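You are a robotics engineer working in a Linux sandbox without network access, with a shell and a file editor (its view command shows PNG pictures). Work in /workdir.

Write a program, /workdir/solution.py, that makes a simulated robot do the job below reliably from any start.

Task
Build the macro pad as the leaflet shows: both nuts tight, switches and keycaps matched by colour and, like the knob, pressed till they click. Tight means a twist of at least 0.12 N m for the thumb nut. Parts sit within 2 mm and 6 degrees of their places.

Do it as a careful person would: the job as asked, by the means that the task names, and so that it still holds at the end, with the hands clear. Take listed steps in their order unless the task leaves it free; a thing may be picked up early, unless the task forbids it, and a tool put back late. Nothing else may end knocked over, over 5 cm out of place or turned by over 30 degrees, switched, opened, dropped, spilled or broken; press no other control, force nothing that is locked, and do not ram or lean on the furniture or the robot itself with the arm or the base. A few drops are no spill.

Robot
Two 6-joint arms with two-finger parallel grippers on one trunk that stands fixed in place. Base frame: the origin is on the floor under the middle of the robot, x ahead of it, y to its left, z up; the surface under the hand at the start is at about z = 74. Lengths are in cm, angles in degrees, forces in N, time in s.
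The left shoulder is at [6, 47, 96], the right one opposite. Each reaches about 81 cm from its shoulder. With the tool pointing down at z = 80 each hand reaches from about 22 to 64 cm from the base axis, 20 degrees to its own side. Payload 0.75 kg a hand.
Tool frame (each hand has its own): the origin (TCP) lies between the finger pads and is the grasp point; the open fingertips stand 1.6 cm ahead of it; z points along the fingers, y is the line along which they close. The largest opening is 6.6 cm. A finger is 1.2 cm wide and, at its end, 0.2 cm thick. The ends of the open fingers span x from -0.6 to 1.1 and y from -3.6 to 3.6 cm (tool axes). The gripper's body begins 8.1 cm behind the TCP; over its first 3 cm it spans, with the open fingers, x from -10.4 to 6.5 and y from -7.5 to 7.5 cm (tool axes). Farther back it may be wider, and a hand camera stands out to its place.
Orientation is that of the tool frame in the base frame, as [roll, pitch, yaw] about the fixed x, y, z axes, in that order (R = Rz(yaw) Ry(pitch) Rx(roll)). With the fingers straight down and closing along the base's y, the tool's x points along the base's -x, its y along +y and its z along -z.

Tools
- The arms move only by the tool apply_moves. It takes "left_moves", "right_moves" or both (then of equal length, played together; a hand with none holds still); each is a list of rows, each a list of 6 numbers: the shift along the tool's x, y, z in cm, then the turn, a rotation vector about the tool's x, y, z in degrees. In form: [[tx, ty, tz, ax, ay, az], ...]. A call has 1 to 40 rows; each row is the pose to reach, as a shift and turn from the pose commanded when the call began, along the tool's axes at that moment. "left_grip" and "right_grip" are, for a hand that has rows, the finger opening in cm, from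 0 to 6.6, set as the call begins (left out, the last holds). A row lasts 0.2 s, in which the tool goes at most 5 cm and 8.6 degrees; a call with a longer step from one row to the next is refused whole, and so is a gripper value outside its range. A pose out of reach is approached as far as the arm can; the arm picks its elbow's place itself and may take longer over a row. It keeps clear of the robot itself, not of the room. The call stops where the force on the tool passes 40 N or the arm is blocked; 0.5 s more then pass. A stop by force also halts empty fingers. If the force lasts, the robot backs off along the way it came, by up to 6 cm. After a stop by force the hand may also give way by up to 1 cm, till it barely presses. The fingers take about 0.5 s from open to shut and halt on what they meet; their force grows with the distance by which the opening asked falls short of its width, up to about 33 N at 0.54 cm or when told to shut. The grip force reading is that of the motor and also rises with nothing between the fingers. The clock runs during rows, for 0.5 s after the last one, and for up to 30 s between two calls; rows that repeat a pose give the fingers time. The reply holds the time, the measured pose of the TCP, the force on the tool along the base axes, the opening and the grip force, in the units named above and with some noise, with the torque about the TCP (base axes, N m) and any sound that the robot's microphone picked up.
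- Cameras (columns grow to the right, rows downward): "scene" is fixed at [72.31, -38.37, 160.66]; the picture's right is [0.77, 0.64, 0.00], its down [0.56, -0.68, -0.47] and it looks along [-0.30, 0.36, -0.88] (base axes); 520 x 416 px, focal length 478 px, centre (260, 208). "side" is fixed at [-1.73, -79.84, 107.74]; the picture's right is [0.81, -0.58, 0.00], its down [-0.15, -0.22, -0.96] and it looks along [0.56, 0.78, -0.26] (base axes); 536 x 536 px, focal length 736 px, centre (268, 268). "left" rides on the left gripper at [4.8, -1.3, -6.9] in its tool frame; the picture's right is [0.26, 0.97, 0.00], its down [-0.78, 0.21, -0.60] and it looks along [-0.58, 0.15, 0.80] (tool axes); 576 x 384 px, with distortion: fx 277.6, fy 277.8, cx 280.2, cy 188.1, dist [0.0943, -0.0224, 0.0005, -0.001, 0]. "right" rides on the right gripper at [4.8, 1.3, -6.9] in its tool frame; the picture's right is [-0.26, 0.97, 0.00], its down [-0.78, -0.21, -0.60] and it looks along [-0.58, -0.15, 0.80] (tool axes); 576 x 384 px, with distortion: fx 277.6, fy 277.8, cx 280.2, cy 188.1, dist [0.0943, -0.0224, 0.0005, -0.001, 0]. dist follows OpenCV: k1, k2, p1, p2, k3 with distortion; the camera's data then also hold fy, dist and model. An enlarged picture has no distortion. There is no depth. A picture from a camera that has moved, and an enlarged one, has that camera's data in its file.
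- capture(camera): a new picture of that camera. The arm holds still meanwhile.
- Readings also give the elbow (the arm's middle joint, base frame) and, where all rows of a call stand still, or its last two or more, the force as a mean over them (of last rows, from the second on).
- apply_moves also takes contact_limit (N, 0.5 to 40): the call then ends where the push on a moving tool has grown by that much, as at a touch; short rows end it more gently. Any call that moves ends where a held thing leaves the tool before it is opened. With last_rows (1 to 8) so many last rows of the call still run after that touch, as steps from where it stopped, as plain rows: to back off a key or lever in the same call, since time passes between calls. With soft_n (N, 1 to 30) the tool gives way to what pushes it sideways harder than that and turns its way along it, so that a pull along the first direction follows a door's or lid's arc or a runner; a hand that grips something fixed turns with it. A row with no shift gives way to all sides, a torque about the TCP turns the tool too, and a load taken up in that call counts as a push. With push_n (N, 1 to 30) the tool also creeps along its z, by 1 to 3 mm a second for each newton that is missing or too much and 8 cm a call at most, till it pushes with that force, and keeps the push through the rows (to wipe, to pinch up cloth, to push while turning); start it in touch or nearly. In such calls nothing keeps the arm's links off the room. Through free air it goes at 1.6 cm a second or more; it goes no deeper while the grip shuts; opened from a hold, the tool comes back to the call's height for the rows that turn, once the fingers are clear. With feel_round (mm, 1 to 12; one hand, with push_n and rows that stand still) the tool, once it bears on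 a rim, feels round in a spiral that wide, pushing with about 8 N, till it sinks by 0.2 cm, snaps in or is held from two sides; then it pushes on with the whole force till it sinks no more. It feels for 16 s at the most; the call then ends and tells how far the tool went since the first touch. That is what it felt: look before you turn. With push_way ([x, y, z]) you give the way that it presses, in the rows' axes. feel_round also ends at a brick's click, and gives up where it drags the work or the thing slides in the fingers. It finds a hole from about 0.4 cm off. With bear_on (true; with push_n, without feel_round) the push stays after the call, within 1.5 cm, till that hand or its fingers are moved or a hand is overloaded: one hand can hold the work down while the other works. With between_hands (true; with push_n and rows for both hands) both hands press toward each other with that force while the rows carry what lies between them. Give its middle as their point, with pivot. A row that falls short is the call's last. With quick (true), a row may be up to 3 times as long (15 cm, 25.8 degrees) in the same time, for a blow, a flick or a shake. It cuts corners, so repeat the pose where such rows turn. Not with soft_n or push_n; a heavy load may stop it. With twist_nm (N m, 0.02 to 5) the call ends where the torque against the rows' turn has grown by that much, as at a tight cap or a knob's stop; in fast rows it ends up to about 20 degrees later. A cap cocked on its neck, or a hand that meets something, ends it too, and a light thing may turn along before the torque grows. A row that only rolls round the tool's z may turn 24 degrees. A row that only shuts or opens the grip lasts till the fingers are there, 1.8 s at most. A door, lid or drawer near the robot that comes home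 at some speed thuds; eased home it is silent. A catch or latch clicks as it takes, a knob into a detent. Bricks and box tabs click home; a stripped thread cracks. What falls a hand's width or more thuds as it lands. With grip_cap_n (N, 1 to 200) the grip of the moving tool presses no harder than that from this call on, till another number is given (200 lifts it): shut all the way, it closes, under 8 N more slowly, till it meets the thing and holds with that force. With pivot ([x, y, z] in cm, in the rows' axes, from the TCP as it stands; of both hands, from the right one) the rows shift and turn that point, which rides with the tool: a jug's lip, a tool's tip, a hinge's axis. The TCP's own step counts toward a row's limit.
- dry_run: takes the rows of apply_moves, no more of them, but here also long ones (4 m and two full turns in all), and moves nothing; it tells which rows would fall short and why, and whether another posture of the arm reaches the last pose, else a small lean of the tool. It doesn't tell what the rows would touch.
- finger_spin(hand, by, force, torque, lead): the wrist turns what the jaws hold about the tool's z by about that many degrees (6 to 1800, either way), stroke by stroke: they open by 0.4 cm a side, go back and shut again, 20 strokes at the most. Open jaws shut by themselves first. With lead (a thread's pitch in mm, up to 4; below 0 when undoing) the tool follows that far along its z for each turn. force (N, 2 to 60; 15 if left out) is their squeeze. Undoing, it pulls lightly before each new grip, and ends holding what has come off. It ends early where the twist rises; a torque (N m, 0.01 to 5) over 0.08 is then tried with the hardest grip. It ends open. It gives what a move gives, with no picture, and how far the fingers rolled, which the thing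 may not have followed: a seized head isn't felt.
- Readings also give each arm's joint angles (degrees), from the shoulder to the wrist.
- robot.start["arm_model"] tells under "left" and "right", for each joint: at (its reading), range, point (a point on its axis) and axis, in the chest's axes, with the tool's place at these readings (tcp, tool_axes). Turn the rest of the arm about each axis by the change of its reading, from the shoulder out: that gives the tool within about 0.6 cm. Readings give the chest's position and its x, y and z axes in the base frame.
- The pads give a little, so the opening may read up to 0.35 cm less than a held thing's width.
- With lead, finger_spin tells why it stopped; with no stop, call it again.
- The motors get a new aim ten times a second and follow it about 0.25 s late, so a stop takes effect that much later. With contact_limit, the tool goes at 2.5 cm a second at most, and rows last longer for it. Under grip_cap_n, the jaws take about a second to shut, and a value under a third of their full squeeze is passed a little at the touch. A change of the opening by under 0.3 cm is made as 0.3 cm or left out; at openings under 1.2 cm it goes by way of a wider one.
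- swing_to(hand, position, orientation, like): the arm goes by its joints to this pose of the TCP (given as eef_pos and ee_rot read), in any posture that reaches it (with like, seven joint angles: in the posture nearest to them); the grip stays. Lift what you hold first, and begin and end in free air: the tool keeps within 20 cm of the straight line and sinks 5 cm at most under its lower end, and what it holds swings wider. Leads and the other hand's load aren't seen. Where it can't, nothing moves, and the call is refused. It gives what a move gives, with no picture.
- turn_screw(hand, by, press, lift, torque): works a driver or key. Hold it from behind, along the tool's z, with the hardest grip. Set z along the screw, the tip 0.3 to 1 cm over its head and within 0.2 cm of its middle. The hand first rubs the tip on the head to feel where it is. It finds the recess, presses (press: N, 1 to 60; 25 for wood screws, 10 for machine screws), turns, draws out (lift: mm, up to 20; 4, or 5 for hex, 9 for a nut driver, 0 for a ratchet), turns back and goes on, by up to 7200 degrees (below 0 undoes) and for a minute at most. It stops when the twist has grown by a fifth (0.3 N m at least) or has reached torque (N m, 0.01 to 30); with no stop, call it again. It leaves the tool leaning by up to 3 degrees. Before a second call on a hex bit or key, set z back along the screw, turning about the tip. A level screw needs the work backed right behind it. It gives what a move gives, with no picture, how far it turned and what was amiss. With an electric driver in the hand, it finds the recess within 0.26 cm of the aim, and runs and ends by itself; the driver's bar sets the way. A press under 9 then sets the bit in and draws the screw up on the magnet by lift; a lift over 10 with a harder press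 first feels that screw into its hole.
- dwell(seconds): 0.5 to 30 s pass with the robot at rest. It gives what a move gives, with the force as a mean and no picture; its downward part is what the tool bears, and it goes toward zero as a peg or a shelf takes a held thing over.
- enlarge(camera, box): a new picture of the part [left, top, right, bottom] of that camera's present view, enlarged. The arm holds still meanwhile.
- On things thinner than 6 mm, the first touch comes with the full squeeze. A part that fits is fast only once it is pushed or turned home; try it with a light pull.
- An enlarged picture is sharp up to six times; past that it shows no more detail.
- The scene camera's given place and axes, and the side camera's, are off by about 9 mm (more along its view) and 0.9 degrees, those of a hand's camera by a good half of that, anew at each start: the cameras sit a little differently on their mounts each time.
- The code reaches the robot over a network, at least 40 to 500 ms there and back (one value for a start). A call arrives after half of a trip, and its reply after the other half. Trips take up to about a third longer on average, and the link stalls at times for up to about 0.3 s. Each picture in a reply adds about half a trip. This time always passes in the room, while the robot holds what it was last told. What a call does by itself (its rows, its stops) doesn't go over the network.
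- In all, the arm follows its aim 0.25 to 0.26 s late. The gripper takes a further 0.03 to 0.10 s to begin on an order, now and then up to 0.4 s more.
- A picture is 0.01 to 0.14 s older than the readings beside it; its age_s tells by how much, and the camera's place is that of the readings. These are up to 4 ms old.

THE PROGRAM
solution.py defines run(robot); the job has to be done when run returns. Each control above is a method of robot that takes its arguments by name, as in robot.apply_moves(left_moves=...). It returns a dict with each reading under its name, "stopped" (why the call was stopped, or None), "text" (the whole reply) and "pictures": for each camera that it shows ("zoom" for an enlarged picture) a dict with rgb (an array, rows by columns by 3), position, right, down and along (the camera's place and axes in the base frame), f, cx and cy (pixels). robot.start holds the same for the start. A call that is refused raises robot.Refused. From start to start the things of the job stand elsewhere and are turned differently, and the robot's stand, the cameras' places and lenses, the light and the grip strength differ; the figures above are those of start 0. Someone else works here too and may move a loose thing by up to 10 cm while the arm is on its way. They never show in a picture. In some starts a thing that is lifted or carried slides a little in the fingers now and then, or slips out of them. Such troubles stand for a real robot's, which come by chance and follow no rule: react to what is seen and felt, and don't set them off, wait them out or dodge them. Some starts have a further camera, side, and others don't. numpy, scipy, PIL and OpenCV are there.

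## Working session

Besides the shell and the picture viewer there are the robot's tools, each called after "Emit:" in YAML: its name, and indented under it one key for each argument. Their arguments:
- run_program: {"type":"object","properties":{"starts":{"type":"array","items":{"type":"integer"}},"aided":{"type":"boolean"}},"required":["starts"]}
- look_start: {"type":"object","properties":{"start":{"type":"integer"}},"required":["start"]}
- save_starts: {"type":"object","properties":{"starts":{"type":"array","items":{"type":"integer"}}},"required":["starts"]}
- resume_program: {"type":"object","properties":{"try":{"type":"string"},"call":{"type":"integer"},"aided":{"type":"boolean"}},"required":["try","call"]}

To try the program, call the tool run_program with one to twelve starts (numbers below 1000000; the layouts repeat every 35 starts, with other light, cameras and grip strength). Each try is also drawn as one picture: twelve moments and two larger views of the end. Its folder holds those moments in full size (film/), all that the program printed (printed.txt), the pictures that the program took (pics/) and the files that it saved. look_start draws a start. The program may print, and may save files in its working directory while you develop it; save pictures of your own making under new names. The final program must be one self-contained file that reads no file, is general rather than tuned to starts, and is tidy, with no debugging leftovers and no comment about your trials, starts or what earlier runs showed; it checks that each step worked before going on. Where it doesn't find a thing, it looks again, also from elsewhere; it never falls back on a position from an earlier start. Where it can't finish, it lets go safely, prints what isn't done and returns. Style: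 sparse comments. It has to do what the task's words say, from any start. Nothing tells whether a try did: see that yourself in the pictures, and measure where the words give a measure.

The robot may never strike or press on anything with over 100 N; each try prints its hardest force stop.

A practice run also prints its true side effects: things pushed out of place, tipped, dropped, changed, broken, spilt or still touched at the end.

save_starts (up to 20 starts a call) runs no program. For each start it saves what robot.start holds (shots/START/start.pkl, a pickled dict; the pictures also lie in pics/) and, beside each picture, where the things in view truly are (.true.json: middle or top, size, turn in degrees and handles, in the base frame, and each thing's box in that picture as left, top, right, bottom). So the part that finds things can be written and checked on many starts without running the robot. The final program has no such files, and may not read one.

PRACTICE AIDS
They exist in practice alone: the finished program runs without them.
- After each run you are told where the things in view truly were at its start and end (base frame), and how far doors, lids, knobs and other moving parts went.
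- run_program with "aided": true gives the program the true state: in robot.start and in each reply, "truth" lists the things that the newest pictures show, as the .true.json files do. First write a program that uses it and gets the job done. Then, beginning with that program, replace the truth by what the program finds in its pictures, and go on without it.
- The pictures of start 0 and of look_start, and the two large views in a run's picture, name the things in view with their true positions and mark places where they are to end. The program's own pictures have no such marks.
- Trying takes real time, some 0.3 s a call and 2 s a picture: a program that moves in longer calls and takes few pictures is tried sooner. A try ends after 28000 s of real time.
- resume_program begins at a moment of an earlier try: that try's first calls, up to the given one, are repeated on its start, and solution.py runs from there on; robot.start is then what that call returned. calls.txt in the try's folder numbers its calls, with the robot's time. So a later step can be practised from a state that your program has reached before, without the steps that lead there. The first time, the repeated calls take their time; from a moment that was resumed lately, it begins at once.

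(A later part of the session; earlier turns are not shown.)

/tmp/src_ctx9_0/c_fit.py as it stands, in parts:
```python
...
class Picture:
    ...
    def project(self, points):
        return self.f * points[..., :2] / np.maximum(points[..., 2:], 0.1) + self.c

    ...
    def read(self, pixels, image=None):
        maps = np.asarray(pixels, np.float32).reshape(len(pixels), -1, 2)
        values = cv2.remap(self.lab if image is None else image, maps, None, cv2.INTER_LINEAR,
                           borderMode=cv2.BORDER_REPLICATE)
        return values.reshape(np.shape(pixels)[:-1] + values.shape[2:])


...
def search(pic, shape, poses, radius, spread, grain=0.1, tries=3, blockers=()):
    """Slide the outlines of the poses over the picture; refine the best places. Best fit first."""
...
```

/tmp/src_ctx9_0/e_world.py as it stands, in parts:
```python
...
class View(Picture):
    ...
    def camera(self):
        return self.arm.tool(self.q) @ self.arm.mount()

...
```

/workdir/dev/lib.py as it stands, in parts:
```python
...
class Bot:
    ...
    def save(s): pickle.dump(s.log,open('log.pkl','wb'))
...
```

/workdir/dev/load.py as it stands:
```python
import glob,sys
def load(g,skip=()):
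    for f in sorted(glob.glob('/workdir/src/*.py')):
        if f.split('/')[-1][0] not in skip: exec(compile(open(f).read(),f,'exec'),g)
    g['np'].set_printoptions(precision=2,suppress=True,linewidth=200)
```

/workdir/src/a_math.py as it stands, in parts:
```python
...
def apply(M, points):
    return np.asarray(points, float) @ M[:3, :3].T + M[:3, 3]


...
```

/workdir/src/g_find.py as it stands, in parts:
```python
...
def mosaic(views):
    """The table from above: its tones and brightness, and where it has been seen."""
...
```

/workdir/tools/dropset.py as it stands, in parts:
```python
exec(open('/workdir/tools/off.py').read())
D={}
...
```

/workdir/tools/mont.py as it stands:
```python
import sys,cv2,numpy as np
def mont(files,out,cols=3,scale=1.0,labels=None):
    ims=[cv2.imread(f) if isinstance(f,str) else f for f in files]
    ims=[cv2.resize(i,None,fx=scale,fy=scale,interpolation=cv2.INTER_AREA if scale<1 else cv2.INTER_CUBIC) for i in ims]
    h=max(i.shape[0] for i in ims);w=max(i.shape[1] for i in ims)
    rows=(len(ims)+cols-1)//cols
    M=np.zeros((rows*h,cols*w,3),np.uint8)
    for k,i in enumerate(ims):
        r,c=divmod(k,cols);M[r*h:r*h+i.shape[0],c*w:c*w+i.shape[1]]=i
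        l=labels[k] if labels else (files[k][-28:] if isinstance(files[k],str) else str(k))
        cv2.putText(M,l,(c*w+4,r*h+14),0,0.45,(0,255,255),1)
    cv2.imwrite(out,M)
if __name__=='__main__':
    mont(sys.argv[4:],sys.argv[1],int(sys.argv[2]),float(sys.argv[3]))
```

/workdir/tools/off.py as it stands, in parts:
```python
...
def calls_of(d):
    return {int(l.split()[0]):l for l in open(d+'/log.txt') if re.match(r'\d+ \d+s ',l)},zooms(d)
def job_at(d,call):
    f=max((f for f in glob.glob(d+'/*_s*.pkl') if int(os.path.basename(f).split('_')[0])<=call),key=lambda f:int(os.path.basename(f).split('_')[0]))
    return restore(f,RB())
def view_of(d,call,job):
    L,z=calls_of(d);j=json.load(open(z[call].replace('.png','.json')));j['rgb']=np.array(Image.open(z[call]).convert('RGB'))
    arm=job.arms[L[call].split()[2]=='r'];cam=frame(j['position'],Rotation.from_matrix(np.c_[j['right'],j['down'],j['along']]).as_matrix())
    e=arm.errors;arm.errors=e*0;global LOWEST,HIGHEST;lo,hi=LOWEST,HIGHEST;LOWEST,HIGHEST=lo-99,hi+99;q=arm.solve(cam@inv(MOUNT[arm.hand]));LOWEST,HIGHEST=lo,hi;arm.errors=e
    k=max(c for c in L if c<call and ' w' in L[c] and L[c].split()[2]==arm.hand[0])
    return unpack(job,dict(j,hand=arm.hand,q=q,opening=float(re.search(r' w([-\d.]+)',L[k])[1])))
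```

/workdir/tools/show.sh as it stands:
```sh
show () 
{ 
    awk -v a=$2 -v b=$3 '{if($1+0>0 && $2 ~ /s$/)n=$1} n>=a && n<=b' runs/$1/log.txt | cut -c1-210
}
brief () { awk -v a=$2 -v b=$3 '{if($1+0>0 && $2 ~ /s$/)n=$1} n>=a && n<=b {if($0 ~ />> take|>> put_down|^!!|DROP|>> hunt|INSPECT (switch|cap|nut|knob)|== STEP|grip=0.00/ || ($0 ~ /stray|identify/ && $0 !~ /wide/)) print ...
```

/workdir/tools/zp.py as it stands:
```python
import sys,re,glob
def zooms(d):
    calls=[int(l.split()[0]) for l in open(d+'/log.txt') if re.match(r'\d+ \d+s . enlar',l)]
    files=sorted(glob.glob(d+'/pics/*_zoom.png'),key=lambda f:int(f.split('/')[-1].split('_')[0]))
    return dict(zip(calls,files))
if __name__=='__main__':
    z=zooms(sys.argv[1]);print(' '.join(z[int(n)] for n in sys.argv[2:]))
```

View /workdir/view/g1.png

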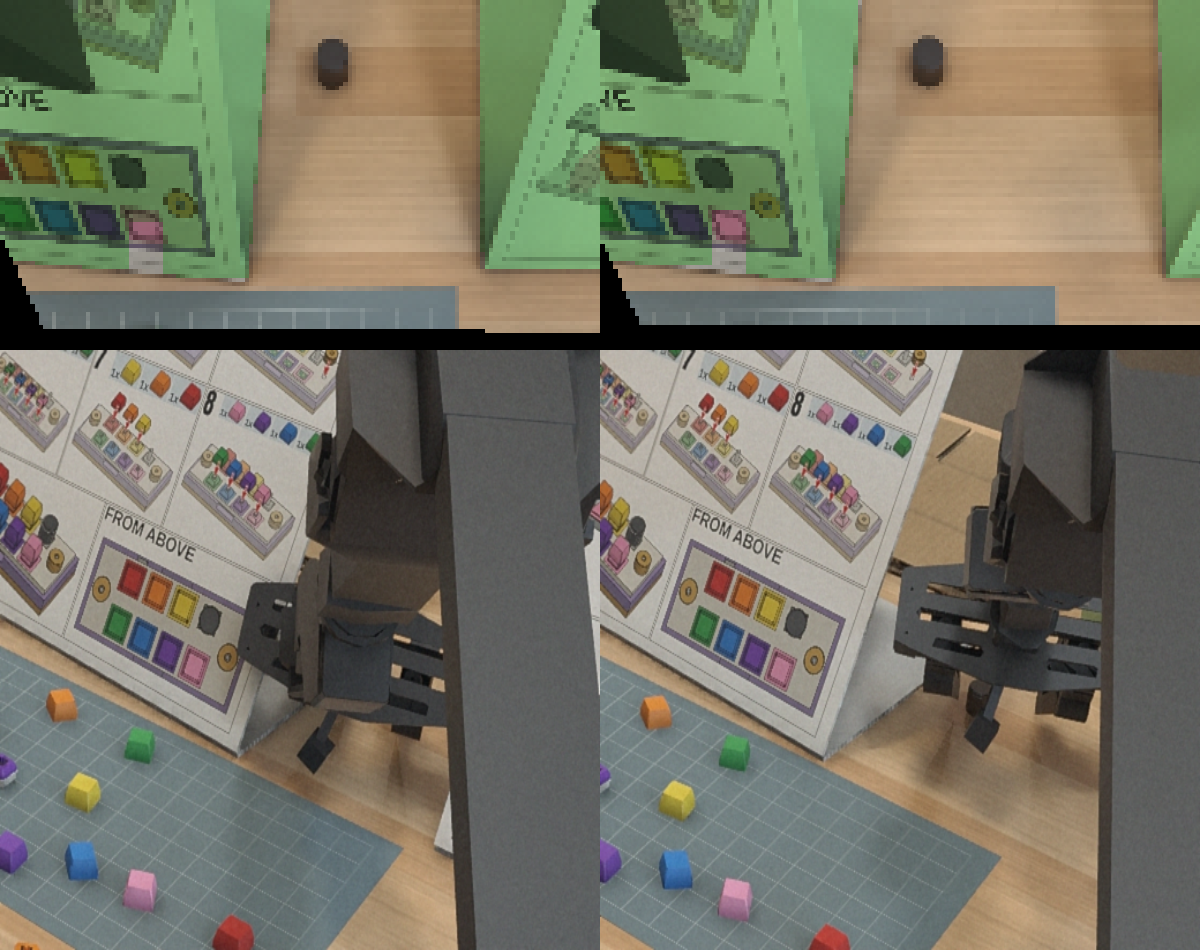

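```bash
cd /workdir && cat > /tmp/g9.py <<'EOF'
exec(open('/workdir/tools/off.py').read())
ims=[]
for d,calls in (('runs/045_start92',(80,96,98,100)),('runs/045_start127',None),('runs/045_start89',None)):
    L,z=calls_of(d)
    if calls is None:
        ns=sorted(int(re.search(r'gap(\d+)',f)[1]) for f in glob.glob(d+'/gap*.pkl'));calls=[n-1 for n in ns]
    for n in calls:
        job=job_at(d,200);v=view_of(d,n,job)
        seen=mosaic([v])[2];rgb=v.read(v.project(apply(inv(v.camera()),GRID)),v.rgb)*seen[...,None]
        im=cv2.resize(np.uint8(rgb)[150:,30:170][::-1,::-1],(420,246),interpolation=0);im[::4,::60]=(255,0,0);cv2.putText(im,f'{d[-3:]} {n}',(5,235),0,.6,(255,255,0),2);ims.append(im)
ims+=[ims[0]*0]*(-len(ims)%3)
Image.fromarray(np.vstack([np.hstack(ims[k:k+3]) for k in range(0,len(ims),3)])).save('view/g1.png')
EOF
python /tmp/g9.py; . tools/show.sh; show 045_start127 79 108 | cut -c1-130 | grep -v "enlar\|stray" | head -50
```

```text
79 156s r apply 20r grip=6.60 -> [53.04, -15.75, 99.11] F[-8.8, -6.2, -3.4] Tz-0.02 w6.59 g0.0 
      identify knob 0.6 154 [-0.13  0.02  0.1   0.14  0.78  1.41] 
<< gap_ways 
>> take knob way(right a9.642839273254655 l60 sl60 p0 o3.6 c17.3 [37. 14.]) [101]
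!! knob: the right hand cannot reach [ 64.1 -16.   78.5]
>> recover [101]
82 158s r apply 1r -> [53.13, -15.67, 99.26] F[0.1, -0.9, 0.1] Tz-0.08 w6.59 g0.1 
83 160s r apply 4r -> [53.16, -15.62, 99.51] F[-8.0, -5.3, -2.1] Tz-0.04 w6.59 g0.1 
<< recover 
>> gap_ways knob [103]
84 162s r apply 6r grip=6.60 -> [53.11, -15.7, 99.38] F[9.2, 6.3, 2.4] Tz-0.03 w6.59 g0.0 
      identify knob 0.6 154 [-0.08  0.02  0.13  0.04  0.83  2.26] 
<< gap_ways 
>> take knob way(right a9.643452059571914 l56 sl56 p0 o3.6 c24.9 [37. 14.]) [105]
87 170s r apply 29r grip=3.60 -> [64.63, -16.69, 78.9] F[-2.0, -1.1, 3.3] Tz-0.01 w3.59 g0.0 
      identify knob 0.51 208 [-0.82 -0.13  0.15 -0.76  1.36 -4.21] 
89 173s r apply 10r -> [67.42, -16.82, 77.13] F[-6.6, -2.2, 3.4] Tz-0.06 w3.59 g0.0 
90 174s r apply 2r -> [67.61, -16.9, 77.35] F[-0.3, -0.5, -0.4] Tz0.03 w3.59 g0.0 
91 175s r apply 2r -> [67.57, -16.94, 77.1] F[-4.0, -2.5, 3.3] Tz-0.01 w3.59 g0.1 
92 177s r apply 2r -> [67.58, -16.91, 76.89] F[-3.6, -1.7, 3.5] Tz-0.02 w3.59 g0.1 
93 178s r apply 2r -> [67.59, -16.93, 76.76] F[-5.0, -1.0, 3.7] Tz0.05 w3.59 g0.0 
94 179s r apply 2r -> [67.58, -16.95, 76.53] F[-3.4, -2.2, 3.5] Tz0.01 w3.59 g0.1 
95 180s r apply 2r -> [67.57, -16.94, 76.31] F[-4.1, -2.1, 4.7] Tz0.07 w3.59 g0.0 
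      sink 0.01 [ 0.02 -0.   -0.01] [-0.52  0.25  0.05]
CLEAR [np.float64(-0.25), np.float64(-0.19)] [ 30.7  60.   67.5 -94.5  16.1 107.1] [ 30.43  59.87  67.5  -94.27  15.37 106.81]
97 182s r apply 3r grip=0.00 -> [67.65, -16.92, 76.28] F[-3.6, -2.1, 2.6] Tz0.04 w0.0 g21.3 
98 184s r apply 2r grip=3.60 -> [67.63, -16.89, 76.27] F[-1.5, 0.1, 0.3] Tz-0.04 w3.59 g0.1 
99 186s r apply 5r -> [65.21, -17.23, 77.77] F[6.2, 2.2, -4.7] Tz0.0 w3.59 g0.0 
<< take False
>> survey  [119]
100 192s r apply 30r grip=6.60 -> [55.56, -21.59, 102.52] F[5.8, 3.9, 0.4] Tz-0.05 w6.59 g0.0 
102 195s r apply 8r grip=6.60 -> [60.88, -23.44, 99.86] F[2.3, 1.0, 2.2] Tz-0.04 w6.59 g0.0 
<< survey 
>> gap_ways knob [126]
104 198s r apply 9r grip=6.60 -> [53.02, -15.65, 99.49] F[-5.6, -4.0, -2.1] Tz0.07 w6.59 g0.0 
      identify knob 0.65 151 [-0.18  0.06  0.09  0.12  0.76  3.14] 
<< gap_ways 
>> take knob way(right a23.866895222308617 l45 sl45 p0 o6.0 c4.0 [35.  5.]) [129]
107 205s r apply 24r grip=6.00 -> [67.19, -18.24, 79.72] F[-7.3, -4.0, 1.8] Tz-0.06 w5.99 g0.1 
      identify knob 0.58 211 [-0.04 -0.05 -0.   -0.02  0.08  6.06] 
```

View /workdir/view/g1.png

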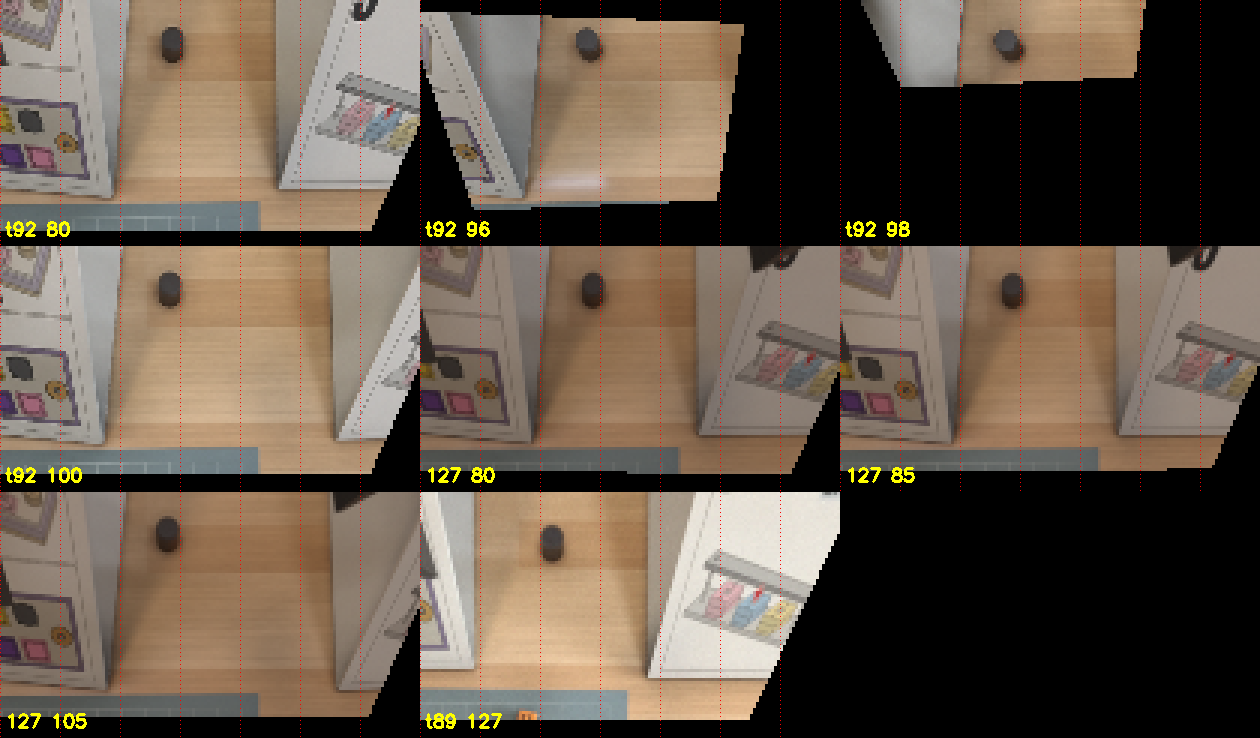

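```bash
cd /workdir && wc -l src/*.py
```

```text
    88 src/a_math.py
   174 src/b_shapes.py
   177 src/c_fit.py
   232 src/d_arm.py
   148 src/e_world.py
   117 src/f_move.py
   374 src/g_find.py
   325 src/h_handle.py
   120 src/i_tow.py
   254 src/j_build.py
  2009 total
```

```bash
cd /workdir && cat src/a_math.py src/b_shapes.py src/c_fit.py
```

```text
import copy
import functools
import itertools

import cv2
import numpy as np
from scipy.ndimage import distance_transform_edt, map_coordinates, maximum_filter, minimum_filter
from scipy.spatial import ConvexHull
from scipy.spatial.transform import Rotation

TABLE = 74.0
UP = np.array([0.0, 0.0, 1.0])


# ---------------------------------------------------------------- geometry

def turn(vector):
    return cv2.Rodrigues(np.radians(np.asarray(vector, float)))[0]


def turn_of(R):
    return np.degrees(Rotation.from_matrix(R[:3, :3]).as_rotvec())


def frame(p=(0, 0, 0), R=None):
    M = np.eye(4)
    M[:3, 3] = p
    if R is not None:
        M[:3, :3] = R[:3, :3]
    return M


def flat(x, y, z=TABLE, yaw=0.0):
    return frame((x, y, z), turn((0, 0, yaw)))


def lifted(M, height):
    return frame((0, 0, height)) @ M


def inv(M):
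    return frame(-M[:3, :3].T @ M[:3, 3], M[:3, :3].T)


def apply(M, points):
    return np.asarray(points, float) @ M[:3, :3].T + M[:3, 3]


def step(six):
    return frame(six[:3], turn(six[3:]))


def gap(A, B):
    """Shift and turn from A to B, in A's axes."""
    D = inv(A) @ B
    return np.r_[D[:3, 3], turn_of(D)]


def yaw_of(M):
    return np.degrees(np.arctan2(M[1, 0] - M[0, 1], M[0, 0] + M[1, 1]))


def tilt_of(M):
    return np.degrees(np.arccos(np.clip(M[2, 2], -1, 1)))


def wrap(angle, period=360.0):
    return (angle + period / 2) % period - period / 2


def norm(v):
    return float(np.linalg.norm(v))


def unit(v):
    v = np.asarray(v, float)
    return v / (np.linalg.norm(v, axis=-1, keepdims=True) + 1e-12)


def planar(points):
    """Places on the table, as complex numbers."""
    return np.asarray(points)[..., 0] + 1j * np.asarray(points)[..., 1]


def margin(spots, centre, axis, half):
    """Distance of planar spots from a rectangle."""
    local = (spots - centre) / axis
    return np.hypot(np.maximum(np.abs(local.real) - half[0], 0), np.maximum(np.abs(local.imag) - half[1], 0))
# ---------------------------------------------------------------- shapes of the parts

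class Shape:
    """Edges with the normals of their two faces, and convex solids that hide what is behind."""

    def __init__(self):
        self.edges, self.solids, self.arrays = [], [], None
        self.points = np.zeros((0, 3))

    def table(self):
        if self.arrays is None:
            self.arrays = [np.array(column) for column in zip(*self.edges)]
        return self.arrays

    def line(self, a, b, n1=UP, n2=UP, sharp=True):
        self.edges.append((np.array(a, float), np.array(b, float), n1, n2, sharp))

    def paint(self, ring, normal=UP):
        for a, b in zip(ring, np.roll(ring, -1, 0)):
            self.line(a, b, normal, normal)
        return self

    def solid(self, *rings):
        planes = ConvexHull(np.vstack(rings)).equations
        self.solids.append(np.unique(planes.round(5), axis=0))
        self.points = np.vstack([self.points, *rings])
        return self

    def body(self, *rings, convex=True, foot=True):
        """A body through rings that run anticlockwise, from the bottom up."""
        sides = [unit(np.cross(np.roll(lo + hi, -1, 0) - lo - hi, hi - lo)) for lo, hi in zip(rings, rings[1:])]
        faces = [np.tile(-UP, (len(rings[0]), 1)), *sides, np.tile(UP, (len(rings[0]), 1))]
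        for k, ring in enumerate(rings):
            for i, (a, b) in enumerate(zip(ring, np.roll(ring, -1, 0))):
                if k or foot:
                    self.line(a, b, faces[k][i], faces[k + 1][i], faces[k][i] @ faces[k + 1][i] < 0.95)
                if k < len(sides):
                    self.line(a, rings[k + 1][i], sides[k][i - 1], sides[k][i], sides[k][i - 1] @ sides[k][i] < 0.8)
        return self.solid(*rings) if convex else self

    def joined(self, other, pose, own=True, new=True):
        """Both shapes as one, with the edges of this one, of the new one, or both."""
        shape, R = Shape(), pose[:3, :3]
        edges = [(apply(pose, a), apply(pose, b), R @ n1, R @ n2, sharp) for a, b, n1, n2, sharp in other.edges]
        shape.edges = self.edges * own + edges * new
        shape.solids = self.solids + [planes @ inv(pose) for planes in other.solids]
        shape.points = np.vstack([self.points, apply(pose, other.points)])
        return shape

    def distance(self, points):
        return np.min([(points @ planes[:, :3].T + planes[:, 3]).max(-1) for planes in self.solids], 0)


def polygon(corners, z):
    return np.array([(x, y, z) for x, y in corners], float)


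def oblong(x0, x1, y0, y1, z):
    return polygon([(x0, y0), (x1, y0), (x1, y1), (x0, y1)], z)


def square(half, z, at=(0, 0), cut=0.0):
    h, c = half, half - cut
    corners = [(-c, -h), (c, -h), (h, -c), (h, c), (c, h), (-c, h), (-h, c), (-h, -c)]
    return polygon(corners if cut else corners[::2], z) + (*at, 0)


def circle(radius, z, at=(0, 0), sides=24):
    angles = np.linspace(0, 2 * np.pi, sides, endpoint=False)
    return polygon(zip(at[0] + radius * np.cos(angles), at[1] + radius * np.sin(angles)), z)


SEATS = {'red': (-3.9, 1.6), 'orange': (-1.3, 1.6), 'yellow': (1.3, 1.6), 'green': (-3.9, -1.6),
         'blue': (-1.3, -1.6), 'purple': (1.3, -1.6), 'pink': (3.9, -1.6)}
ENCODER, STUDS = (3.9, 1.6), ((-6.4, 0.0), (6.4, 0.0))
FLOOR, RIM, DECK, STUD_TOP = 1.2, 1.8, 2.3, 3.3
PAD_X, TIP_Z = 0.36, 1.665


def case_shape():
    long, wide, x, y, notch, usb = 7.8, 3.3, 5.36, 2.66, 1.51, (-4.07, -2.95)
    shape = Shape().body(oblong(-long, long, -wide, wide, 0.2), oblong(-long, long, -wide, wide, 0.79))
    shape.solid(oblong(-long, long, -wide, wide, 0.2), oblong(-long, long, -wide, wide, FLOOR))
    for wall in ([(-long, -wide), (-notch, -wide), (-notch, -y), (-x, -y), (-x, y), (usb[0], y), (usb[0], wide), (-long, wide)],
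                 [(usb[1], y), (-notch, y), (-notch, wide), (usb[1], wide)],
                 [(long, wide), (notch, wide), (notch, y), (x, y), (x, -y), (notch, -y), (notch, -wide), (long, -wide)]):
        shape.body(polygon(wall, FLOOR), polygon(wall, RIM), convex=False)
    for block in ((-long, -x, -wide, wide), (x, long, -wide, wide), (-long, -notch, -wide, -y), (notch, long, -wide, -y),
                  (notch, long, y, wide), (usb[1], -notch, y, wide), (-long, usb[0], y, wide)):
        shape.solid(oblong(*block, 0.2), oblong(*block, RIM))
    for x0, x1, side in ((-notch, notch, wide), (-notch, notch, -wide), (*usb, wide)):
        shape.line((x0, side, FLOOR), (x1, side, FLOOR))
    for at in STUDS:
        shape.body(circle(0.25, RIM, at, 12), circle(0.25, 3.18, at, 12), circle(0.15, STUD_TOP, at, 12))
    return shape


def encoder_shape():
    shape = Shape().body(square(0.66, 0.5, ENCODER), square(0.66, 1.17, ENCODER))
    return shape.body(circle(0.3, 1.17, ENCODER, 16), circle(0.3, 2.45, ENCODER, 16), circle(0.22, 2.57, ENCODER, 16))


def board_shape():
    shape = encoder_shape().body(oblong(-5.3, 5.3, -2.6, 2.6, 0.03), oblong(-5.3, 5.3, -2.6, 2.6, 0.5))
    for x, y in SEATS.values():
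        for dx, dy in ((0.4, 0), (0, 0.4), (-0.4, 0), (0, -0.4)):
            shape.paint(circle(0.135, 0.5, (x + dx, y + dy), 8))
    return shape.body(oblong(-3.94, -3.12, 2.6, 3.06, 0.06), oblong(-3.94, -3.12, 2.6, 3.06, 0.28))


def plate_shape():
    shape = Shape().body(oblong(-7.4, 7.4, -2.9, 2.9, 0.015), oblong(-7.4, 7.4, -2.9, 2.9, 0.5))
    for at in SEATS.values():
        shape.paint(square(1.09, 0.5, at))
    for at in STUDS:
        shape.paint(circle(0.288, 0.5, at, 12))
    return shape.paint(square(0.82, 0.5, ENCODER))


def hollows_shape():
    """The edges that show inside the plate's holes."""
    shape = Shape()
    for at, half in [(at, 0.72) for at in SEATS.values()] + [(ENCODER, 0.82)]:
        top, foot = square(half, DECK, at), square(half, RIM, at)
        shape.paint(top).paint(foot).paint(square(half, RIM - 0.1, at))
        for a, b in zip(top, foot):
            shape.line(a, b)
    return shape


def stem_shape():
    a, t = 0.2, 0.065
    cross = [(a, -t), (a, t), (t, t), (t, a), (-t, a), (-t, t), (-a, t), (-a, -t), (-t, -t), (-t, -a), (t, -a), (t, -t)]
    shape = Shape().body(polygon(cross, 1.15), polygon(cross, 1.5), convex=False, foot=False)
    shape.solid(oblong(-a, a, -t, t, 1.15), oblong(-a, a, -t, t, 1.5)).solid(oblong(-t, t, -a, a, 1.15), oblong(-t, t, -a, a, 1.5))
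    return shape.paint(square(0.341, 1.155))


def switch_shape():
    shape = stem_shape().body(square(0.6, 0, cut=0.045), square(0.7, 0.11, cut=0.055), square(0.7, 0.485, cut=0.055))
    shape.body(square(0.78, 0.485), square(0.78, 0.595))
    return shape.body(square(0.757, 0.595, cut=0.085), square(0.757, 0.85, cut=0.085), square(0.59, 1.15, cut=0.085))


def cap_shape():
    shape = Shape().body(square(0.9, 0.02, cut=0.077), square(0.9, 0.47, cut=0.077), square(0.707, 1.15, cut=0.072))
    return shape.paint(square(0.765, 0.02, cut=0.07), -UP).paint(square(0.4, 0.04, cut=0.08), -UP)


def nut_shape():
    shape = Shape().body(circle(0.89, 0.05), circle(0.89, 0.925), circle(0.844, 1.0))
    return shape.paint(circle(0.289, 1.0, sides=12)).paint(circle(0.37, 0.05, sides=12), -UP)


def knob_shape():
    shape = Shape().body(circle(0.95, 0.05), circle(0.95, 1.28)).paint(circle(0.39, 0.05, sides=12), -UP)
    return shape.body(circle(0.925, 1.28), circle(0.925, 1.46), circle(0.848, 1.55), foot=False)


def finger_shape(opening, extra=0.0):
    shape, grow = Shape(), np.array([-extra, extra])
    for side in (1, -1):
        root, tip = (sorted(side * (opening / 2 + grow + y)) for y in ((0.551, 2.781), (-0.004, 0.175)))
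        shape.body(oblong(*grow + (-2.158, 1.997), *root, -4.1), oblong(*grow + (-0.132, 0.862), *tip, TIP_Z + extra))
    shape.edges = [(*edge[:4], False) for edge in shape.edges if max(edge[0][2], edge[1][2]) > 0]
    return shape


SHAPES = {'case': case_shape(), 'board': board_shape(), 'plate': plate_shape(), 'switch': switch_shape(),
          'cap': cap_shape(), 'nut': nut_shape(), 'knob': knob_shape(), 'stem': stem_shape(),
          'tray': Shape().solid(oblong(-6.5, 6.5, -12.2, 12.2, 0), oblong(-6.5, 6.5, -12.2, 12.2, 1.3))}
BENEATH = hollows_shape().joined(SHAPES['case'], np.eye(4)).joined(encoder_shape(), frame(FLOOR * UP))


# ---------------------------------------------------------------- fitting shapes to pictures

class Picture:
    def __init__(self, data):
        self.rgb = np.ascontiguousarray(data['rgb'])
        self.f, self.c = data['f'], np.array([data['cx'], data['cy']]) - 0.5
        self.size = np.array(self.rgb.shape[1::-1])
        gain = np.clip(150 / (np.percentile(self.rgb[::4, ::4].max(2), 80) + 1), 1, 3)
        smooth = cv2.GaussianBlur(np.minimum(self.rgb * np.float32(gain / 255), 1), (0, 0), 0.7)
        self.lab = cv2.cvtColor(smooth, cv2.COLOR_RGB2Lab)
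        self.blockers, self.known, self.maps = [], [], {}

    def project(self, points):
        return self.f * points[..., :2] / np.maximum(points[..., 2:], 0.1) + self.c

    def ray(self, pixel):
        pixel = np.asarray(pixel, float)
        return np.concatenate([(pixel - self.c) / self.f, np.ones(pixel.shape[:-1] + (1,))], -1)

    def inside(self, pixels, margin=0):
        return np.all((pixels >= margin) & (pixels <= self.size - 1 - margin), -1)

    def read(self, pixels, image=None):
        maps = np.asarray(pixels, np.float32).reshape(len(pixels), -1, 2)
        values = cv2.remap(self.lab if image is None else image, maps, None, cv2.INTER_LINEAR,
                           borderMode=cv2.BORDER_REPLICATE)
        return values.reshape(np.shape(pixels)[:-1] + values.shape[2:])


def hidden(points, blockers, slack=0.03):
    """Which points (camera frame) lie behind one of the (shape, pose) pairs."""
    out = np.zeros(len(points), bool)
    for shape, pose in blockers:
        back = inv(pose)
        eye, rays = back[:3, 3], points @ back[:3, :3].T
        for planes in shape.solids:
            room = -(planes[:, :3] @ eye + planes[:, 3] + slack)
            rate = rays @ planes[:, :3].T
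            hit = room / np.where(np.abs(rate) < 1e-9, 1e-9, rate)
            enter = np.where(rate < 0, hit, 0).max(1)
            leave = np.where(rate >= 0, hit, 1).min(1)
            out |= enter < np.minimum(leave, 1)
    return out


def outline(pic, shape, pose, spacing=5.0, blockers=()):
    """Sample points on the edges that the picture should show, with their edge's number."""
    a, b, n1, n2, sharp = shape.table()
    eye = inv(pose)[:3, 3]
    sight = unit(eye - (a + b) / 2)
    f1, f2 = (n1 * sight).sum(1), (n2 * sight).sum(1)
    shown = np.flatnonzero((np.maximum(f1, f2) > np.where(sharp, 0.08, 0)) & (sharp | (f1 * f2 <= 0)))
    length = np.linalg.norm(pic.project(apply(pose, a[shown])) - pic.project(apply(pose, b[shown])), axis=1)
    total = np.cumsum(np.minimum(length, 3000))
    marks = np.arange(spacing / 2, total[-1] if len(total) else 0, spacing)
    slot = np.searchsorted(total, marks)
    edge = shown[slot]
    share = (total[slot] - marks) / np.minimum(length, 3000)[slot]
    points = a[edge] + (b - a)[edge] * share[:, None]
    seen = apply(pose, points)
    keep = pic.inside(pic.project(seen), 3) & (seen[:, 2] > 1)
    keep[keep] = ~hidden(seen[keep], [(shape, pose), *pic.blockers, *blockers])
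    return points[keep], unit(b - a)[edge[keep]], edge[keep]


def across(pic, pose, points, tangents):
    pixels = pic.project(apply(pose, points))
    along = unit(pic.project(apply(pose, points + 0.01 * tangents)) - pixels)
    return pixels, along, np.c_[-along[:, 1], along[:, 0]]


def find_edges(pic, pixels, along, normal, reach, count=3):
    """The strongest colour steps across each sample: their offsets and strengths."""
    stride = max(1.0, reach / 14)
    offsets = np.arange(-np.ceil(reach / stride) - 2, np.ceil(reach / stride) + 3) * stride
    grid = (pixels[:, None, None] + offsets[None, :, None, None] * normal[:, None, None]
            + np.array([-2.0, 0, 2.0])[None, None, :, None] * along[:, None, None])
    profile = pic.read(grid).mean(2) * (0.8, 1, 1)
    slope = np.linalg.norm(profile[:, 2:] - profile[:, :-2], axis=2)
    left, mid, right = slope[:, :-2], slope[:, 1:-1], slope[:, 2:]
    peak = np.where((mid >= left) & (mid > right), mid, 0)
    fine = offsets[2:-2] + stride * np.clip(0.5 * (left - right) / np.minimum(left + right - 2 * mid, -1e-6), -0.5, 0.5)
    best = np.argsort(-peak, 1)[:, :count]
    return np.take_along_axis(fine, best, 1), np.take_along_axis(peak, best, 1)


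class Fit:
    def __init__(self, pose, info=None, score=0.0, count=0):
        self.pose, self.info, self.score, self.count = pose, info, score, count

    def turned(self, angle):
        both = np.kron(np.eye(2), turn((0, 0, angle)))
        return Fit(self.pose @ flat(0, 0, 0, angle), both.T @ self.info @ both, self.score, self.count)


def fit(pic, shape, pose, spread, reach=0.3, blockers=(), prior=None, spacing=5.0):
    """Refine a pose (camera frame). Spread: how far it may lie from the prior, in its own axes."""
    prior = pose if prior is None else prior
    stiff = np.diag(1 / np.asarray(spread, float) ** 2)
    scale = pic.f / norm(pose[:3, 3])
    last = max(2.5, 0.035 * scale)
    span = max(reach * scale, last)
    for span in np.geomspace(span, last, 2 + int(np.log(span / last) / 0.45)):
        points, tangents, _ = outline(pic, shape, pose, spacing, blockers)
        if len(points) < 12:
            return Fit(pose)
        pixels, along, normal = across(pic, pose, points, tangents)
        offset, strength = find_edges(pic, pixels, along, normal, span)
        trust = strength ** 2 / (strength ** 2 + 9.0) * (strength / (strength.max(1, keepdims=True) + 1e-6)) ** 0.5
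        target = (pixels * normal).sum(1)[:, None] + offset
        for width in np.array([0.6, 0.45, 0.35, 0.3]) * span:
            seen = apply(pose, points)
            miss = target - (pic.project(seen) * normal).sum(1)[:, None]
            weight = trust * np.exp(-0.5 * (miss / width) ** 2)
            weight = weight / (weight.sum(1, keepdims=True) + 0.15)
            pull = pic.f / seen[:, 2:] * np.c_[normal, -(normal * seen[:, :2]).sum(1) / seen[:, 2]] @ pose[:3, :3]
            J = np.c_[pull, np.radians(np.cross(points, pull))]
            noise = (2.0 * width) ** 2 * max(1.0, len(points) / 150)
            info = (J * weight.sum(1)[:, None]).T @ J / noise
            push = J.T @ (weight * miss).sum(1) / noise + stiff @ gap(pose, prior)
            pose = pose @ step(np.linalg.solve(info + stiff, push))
    match = (trust * np.exp(-0.5 * (miss / (0.5 * last)) ** 2)).max(1)
    return Fit(pose, info, float(match.mean()), len(points))


def cells(pic, shape, pose, shrink, spacing, blockers=()):
    """Direction, row and column of an outline's samples in the edge maps."""
    pixels, _, normal = across(pic, pose, *outline(pic, shape, pose, spacing * shrink, blockers)[:2])
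    u, v = np.round((pixels + 0.5) / shrink - 0.5).astype(int).T
    return np.round(np.arctan2(normal[:, 1], normal[:, 0]) * 8 / np.pi).astype(int) % 8, v, u


def known_edges(pic, shrink):
    known = np.zeros((8, *(pic.size[::-1] // shrink).astype(int) + 2), bool)
    for shape, pose in pic.known:
        known[cells(pic, shape, pose, shrink, 0.8)] = True
    return maximum_filter(known, 3, mode='wrap')


def edge_maps(pic, shrink):
    """Edge strength across each of eight directions, saturated and widened; edges of known things are left out."""
    small = cv2.resize(pic.lab, None, fx=1 / shrink, fy=1 / shrink, interpolation=cv2.INTER_AREA) * np.float32((0.8, 1, 1))
    gx, gy = (cv2.Sobel(small, cv2.CV_32F, *d, scale=0.25) for d in ((1, 0), (0, 1)))
    xx, xy, yy = (gx * gx).sum(2), (gx * gy).sum(2), (gy * gy).sum(2)
    maps = []
    for angle in np.arange(8) * np.pi / 8:
        power = xx * np.cos(angle) ** 2 + xy * np.sin(2 * angle) + yy * np.sin(angle) ** 2
        share = (power / (xx + yy + 1e-6)) ** 3
        maps.append(cv2.GaussianBlur((share * power / (power + 30)).astype(np.float32), (0, 0), 0.8))
    return np.array(maps) * (1 - np.float32(0.75) * known_edges(pic, shrink)[:, :len(small), :small.shape[1]])


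def search(pic, shape, poses, radius, spread, grain=0.1, tries=3, blockers=()):
    """Slide the outlines of the poses over the picture; refine the best places. Best fit first."""
    scale = pic.f / norm(poses[0][:3, 3])
    shrink = max(1.0, round(2 * grain * scale) / 2)
    n = int(np.ceil(radius * scale / shrink))
    if shrink not in pic.maps:
        pic.maps[shrink] = edge_maps(pic, shrink)
    maps = np.pad(pic.maps[shrink], ((0, 0), (n + 1, n + 1), (n + 1, n + 1)))
    windows = np.lib.stride_tricks.sliding_window_view(maps, (2 * n + 1, 2 * n + 1), (1, 2))
    peaks = []
    for pose in poses:
        way, v, u = cells(pic, shape, pose, shrink, 2.5, blockers)
        if len(way) < 12:
            continue
        score = windows[way, v + 1, u + 1].mean(0)
        rows, columns = np.nonzero(score >= cv2.dilate(score, np.ones((5, 5))))
        for k in np.argsort(-score[rows, columns])[:tries]:
            sight = pic.ray(pic.project(pose[:3, 3]) + shrink * (np.array([columns[k], rows[k]]) - n))
            peaks.append((score[rows[k], columns[k]], len(way), frame(unit(sight) * norm(pose[:3, 3]), pose)))
    usual = np.median([peak[1] for peak in peaks] or [1])
    peaks.sort(key=lambda peak: -peak[0] * min(1, peak[1] / usual))
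    fits = [fit(pic, shape, pose, spread, 2.5 * grain, blockers) for _, _, pose in peaks[:tries]]
    return sorted(fits, key=lambda f: -f.score) or [Fit(poses[0])]
```

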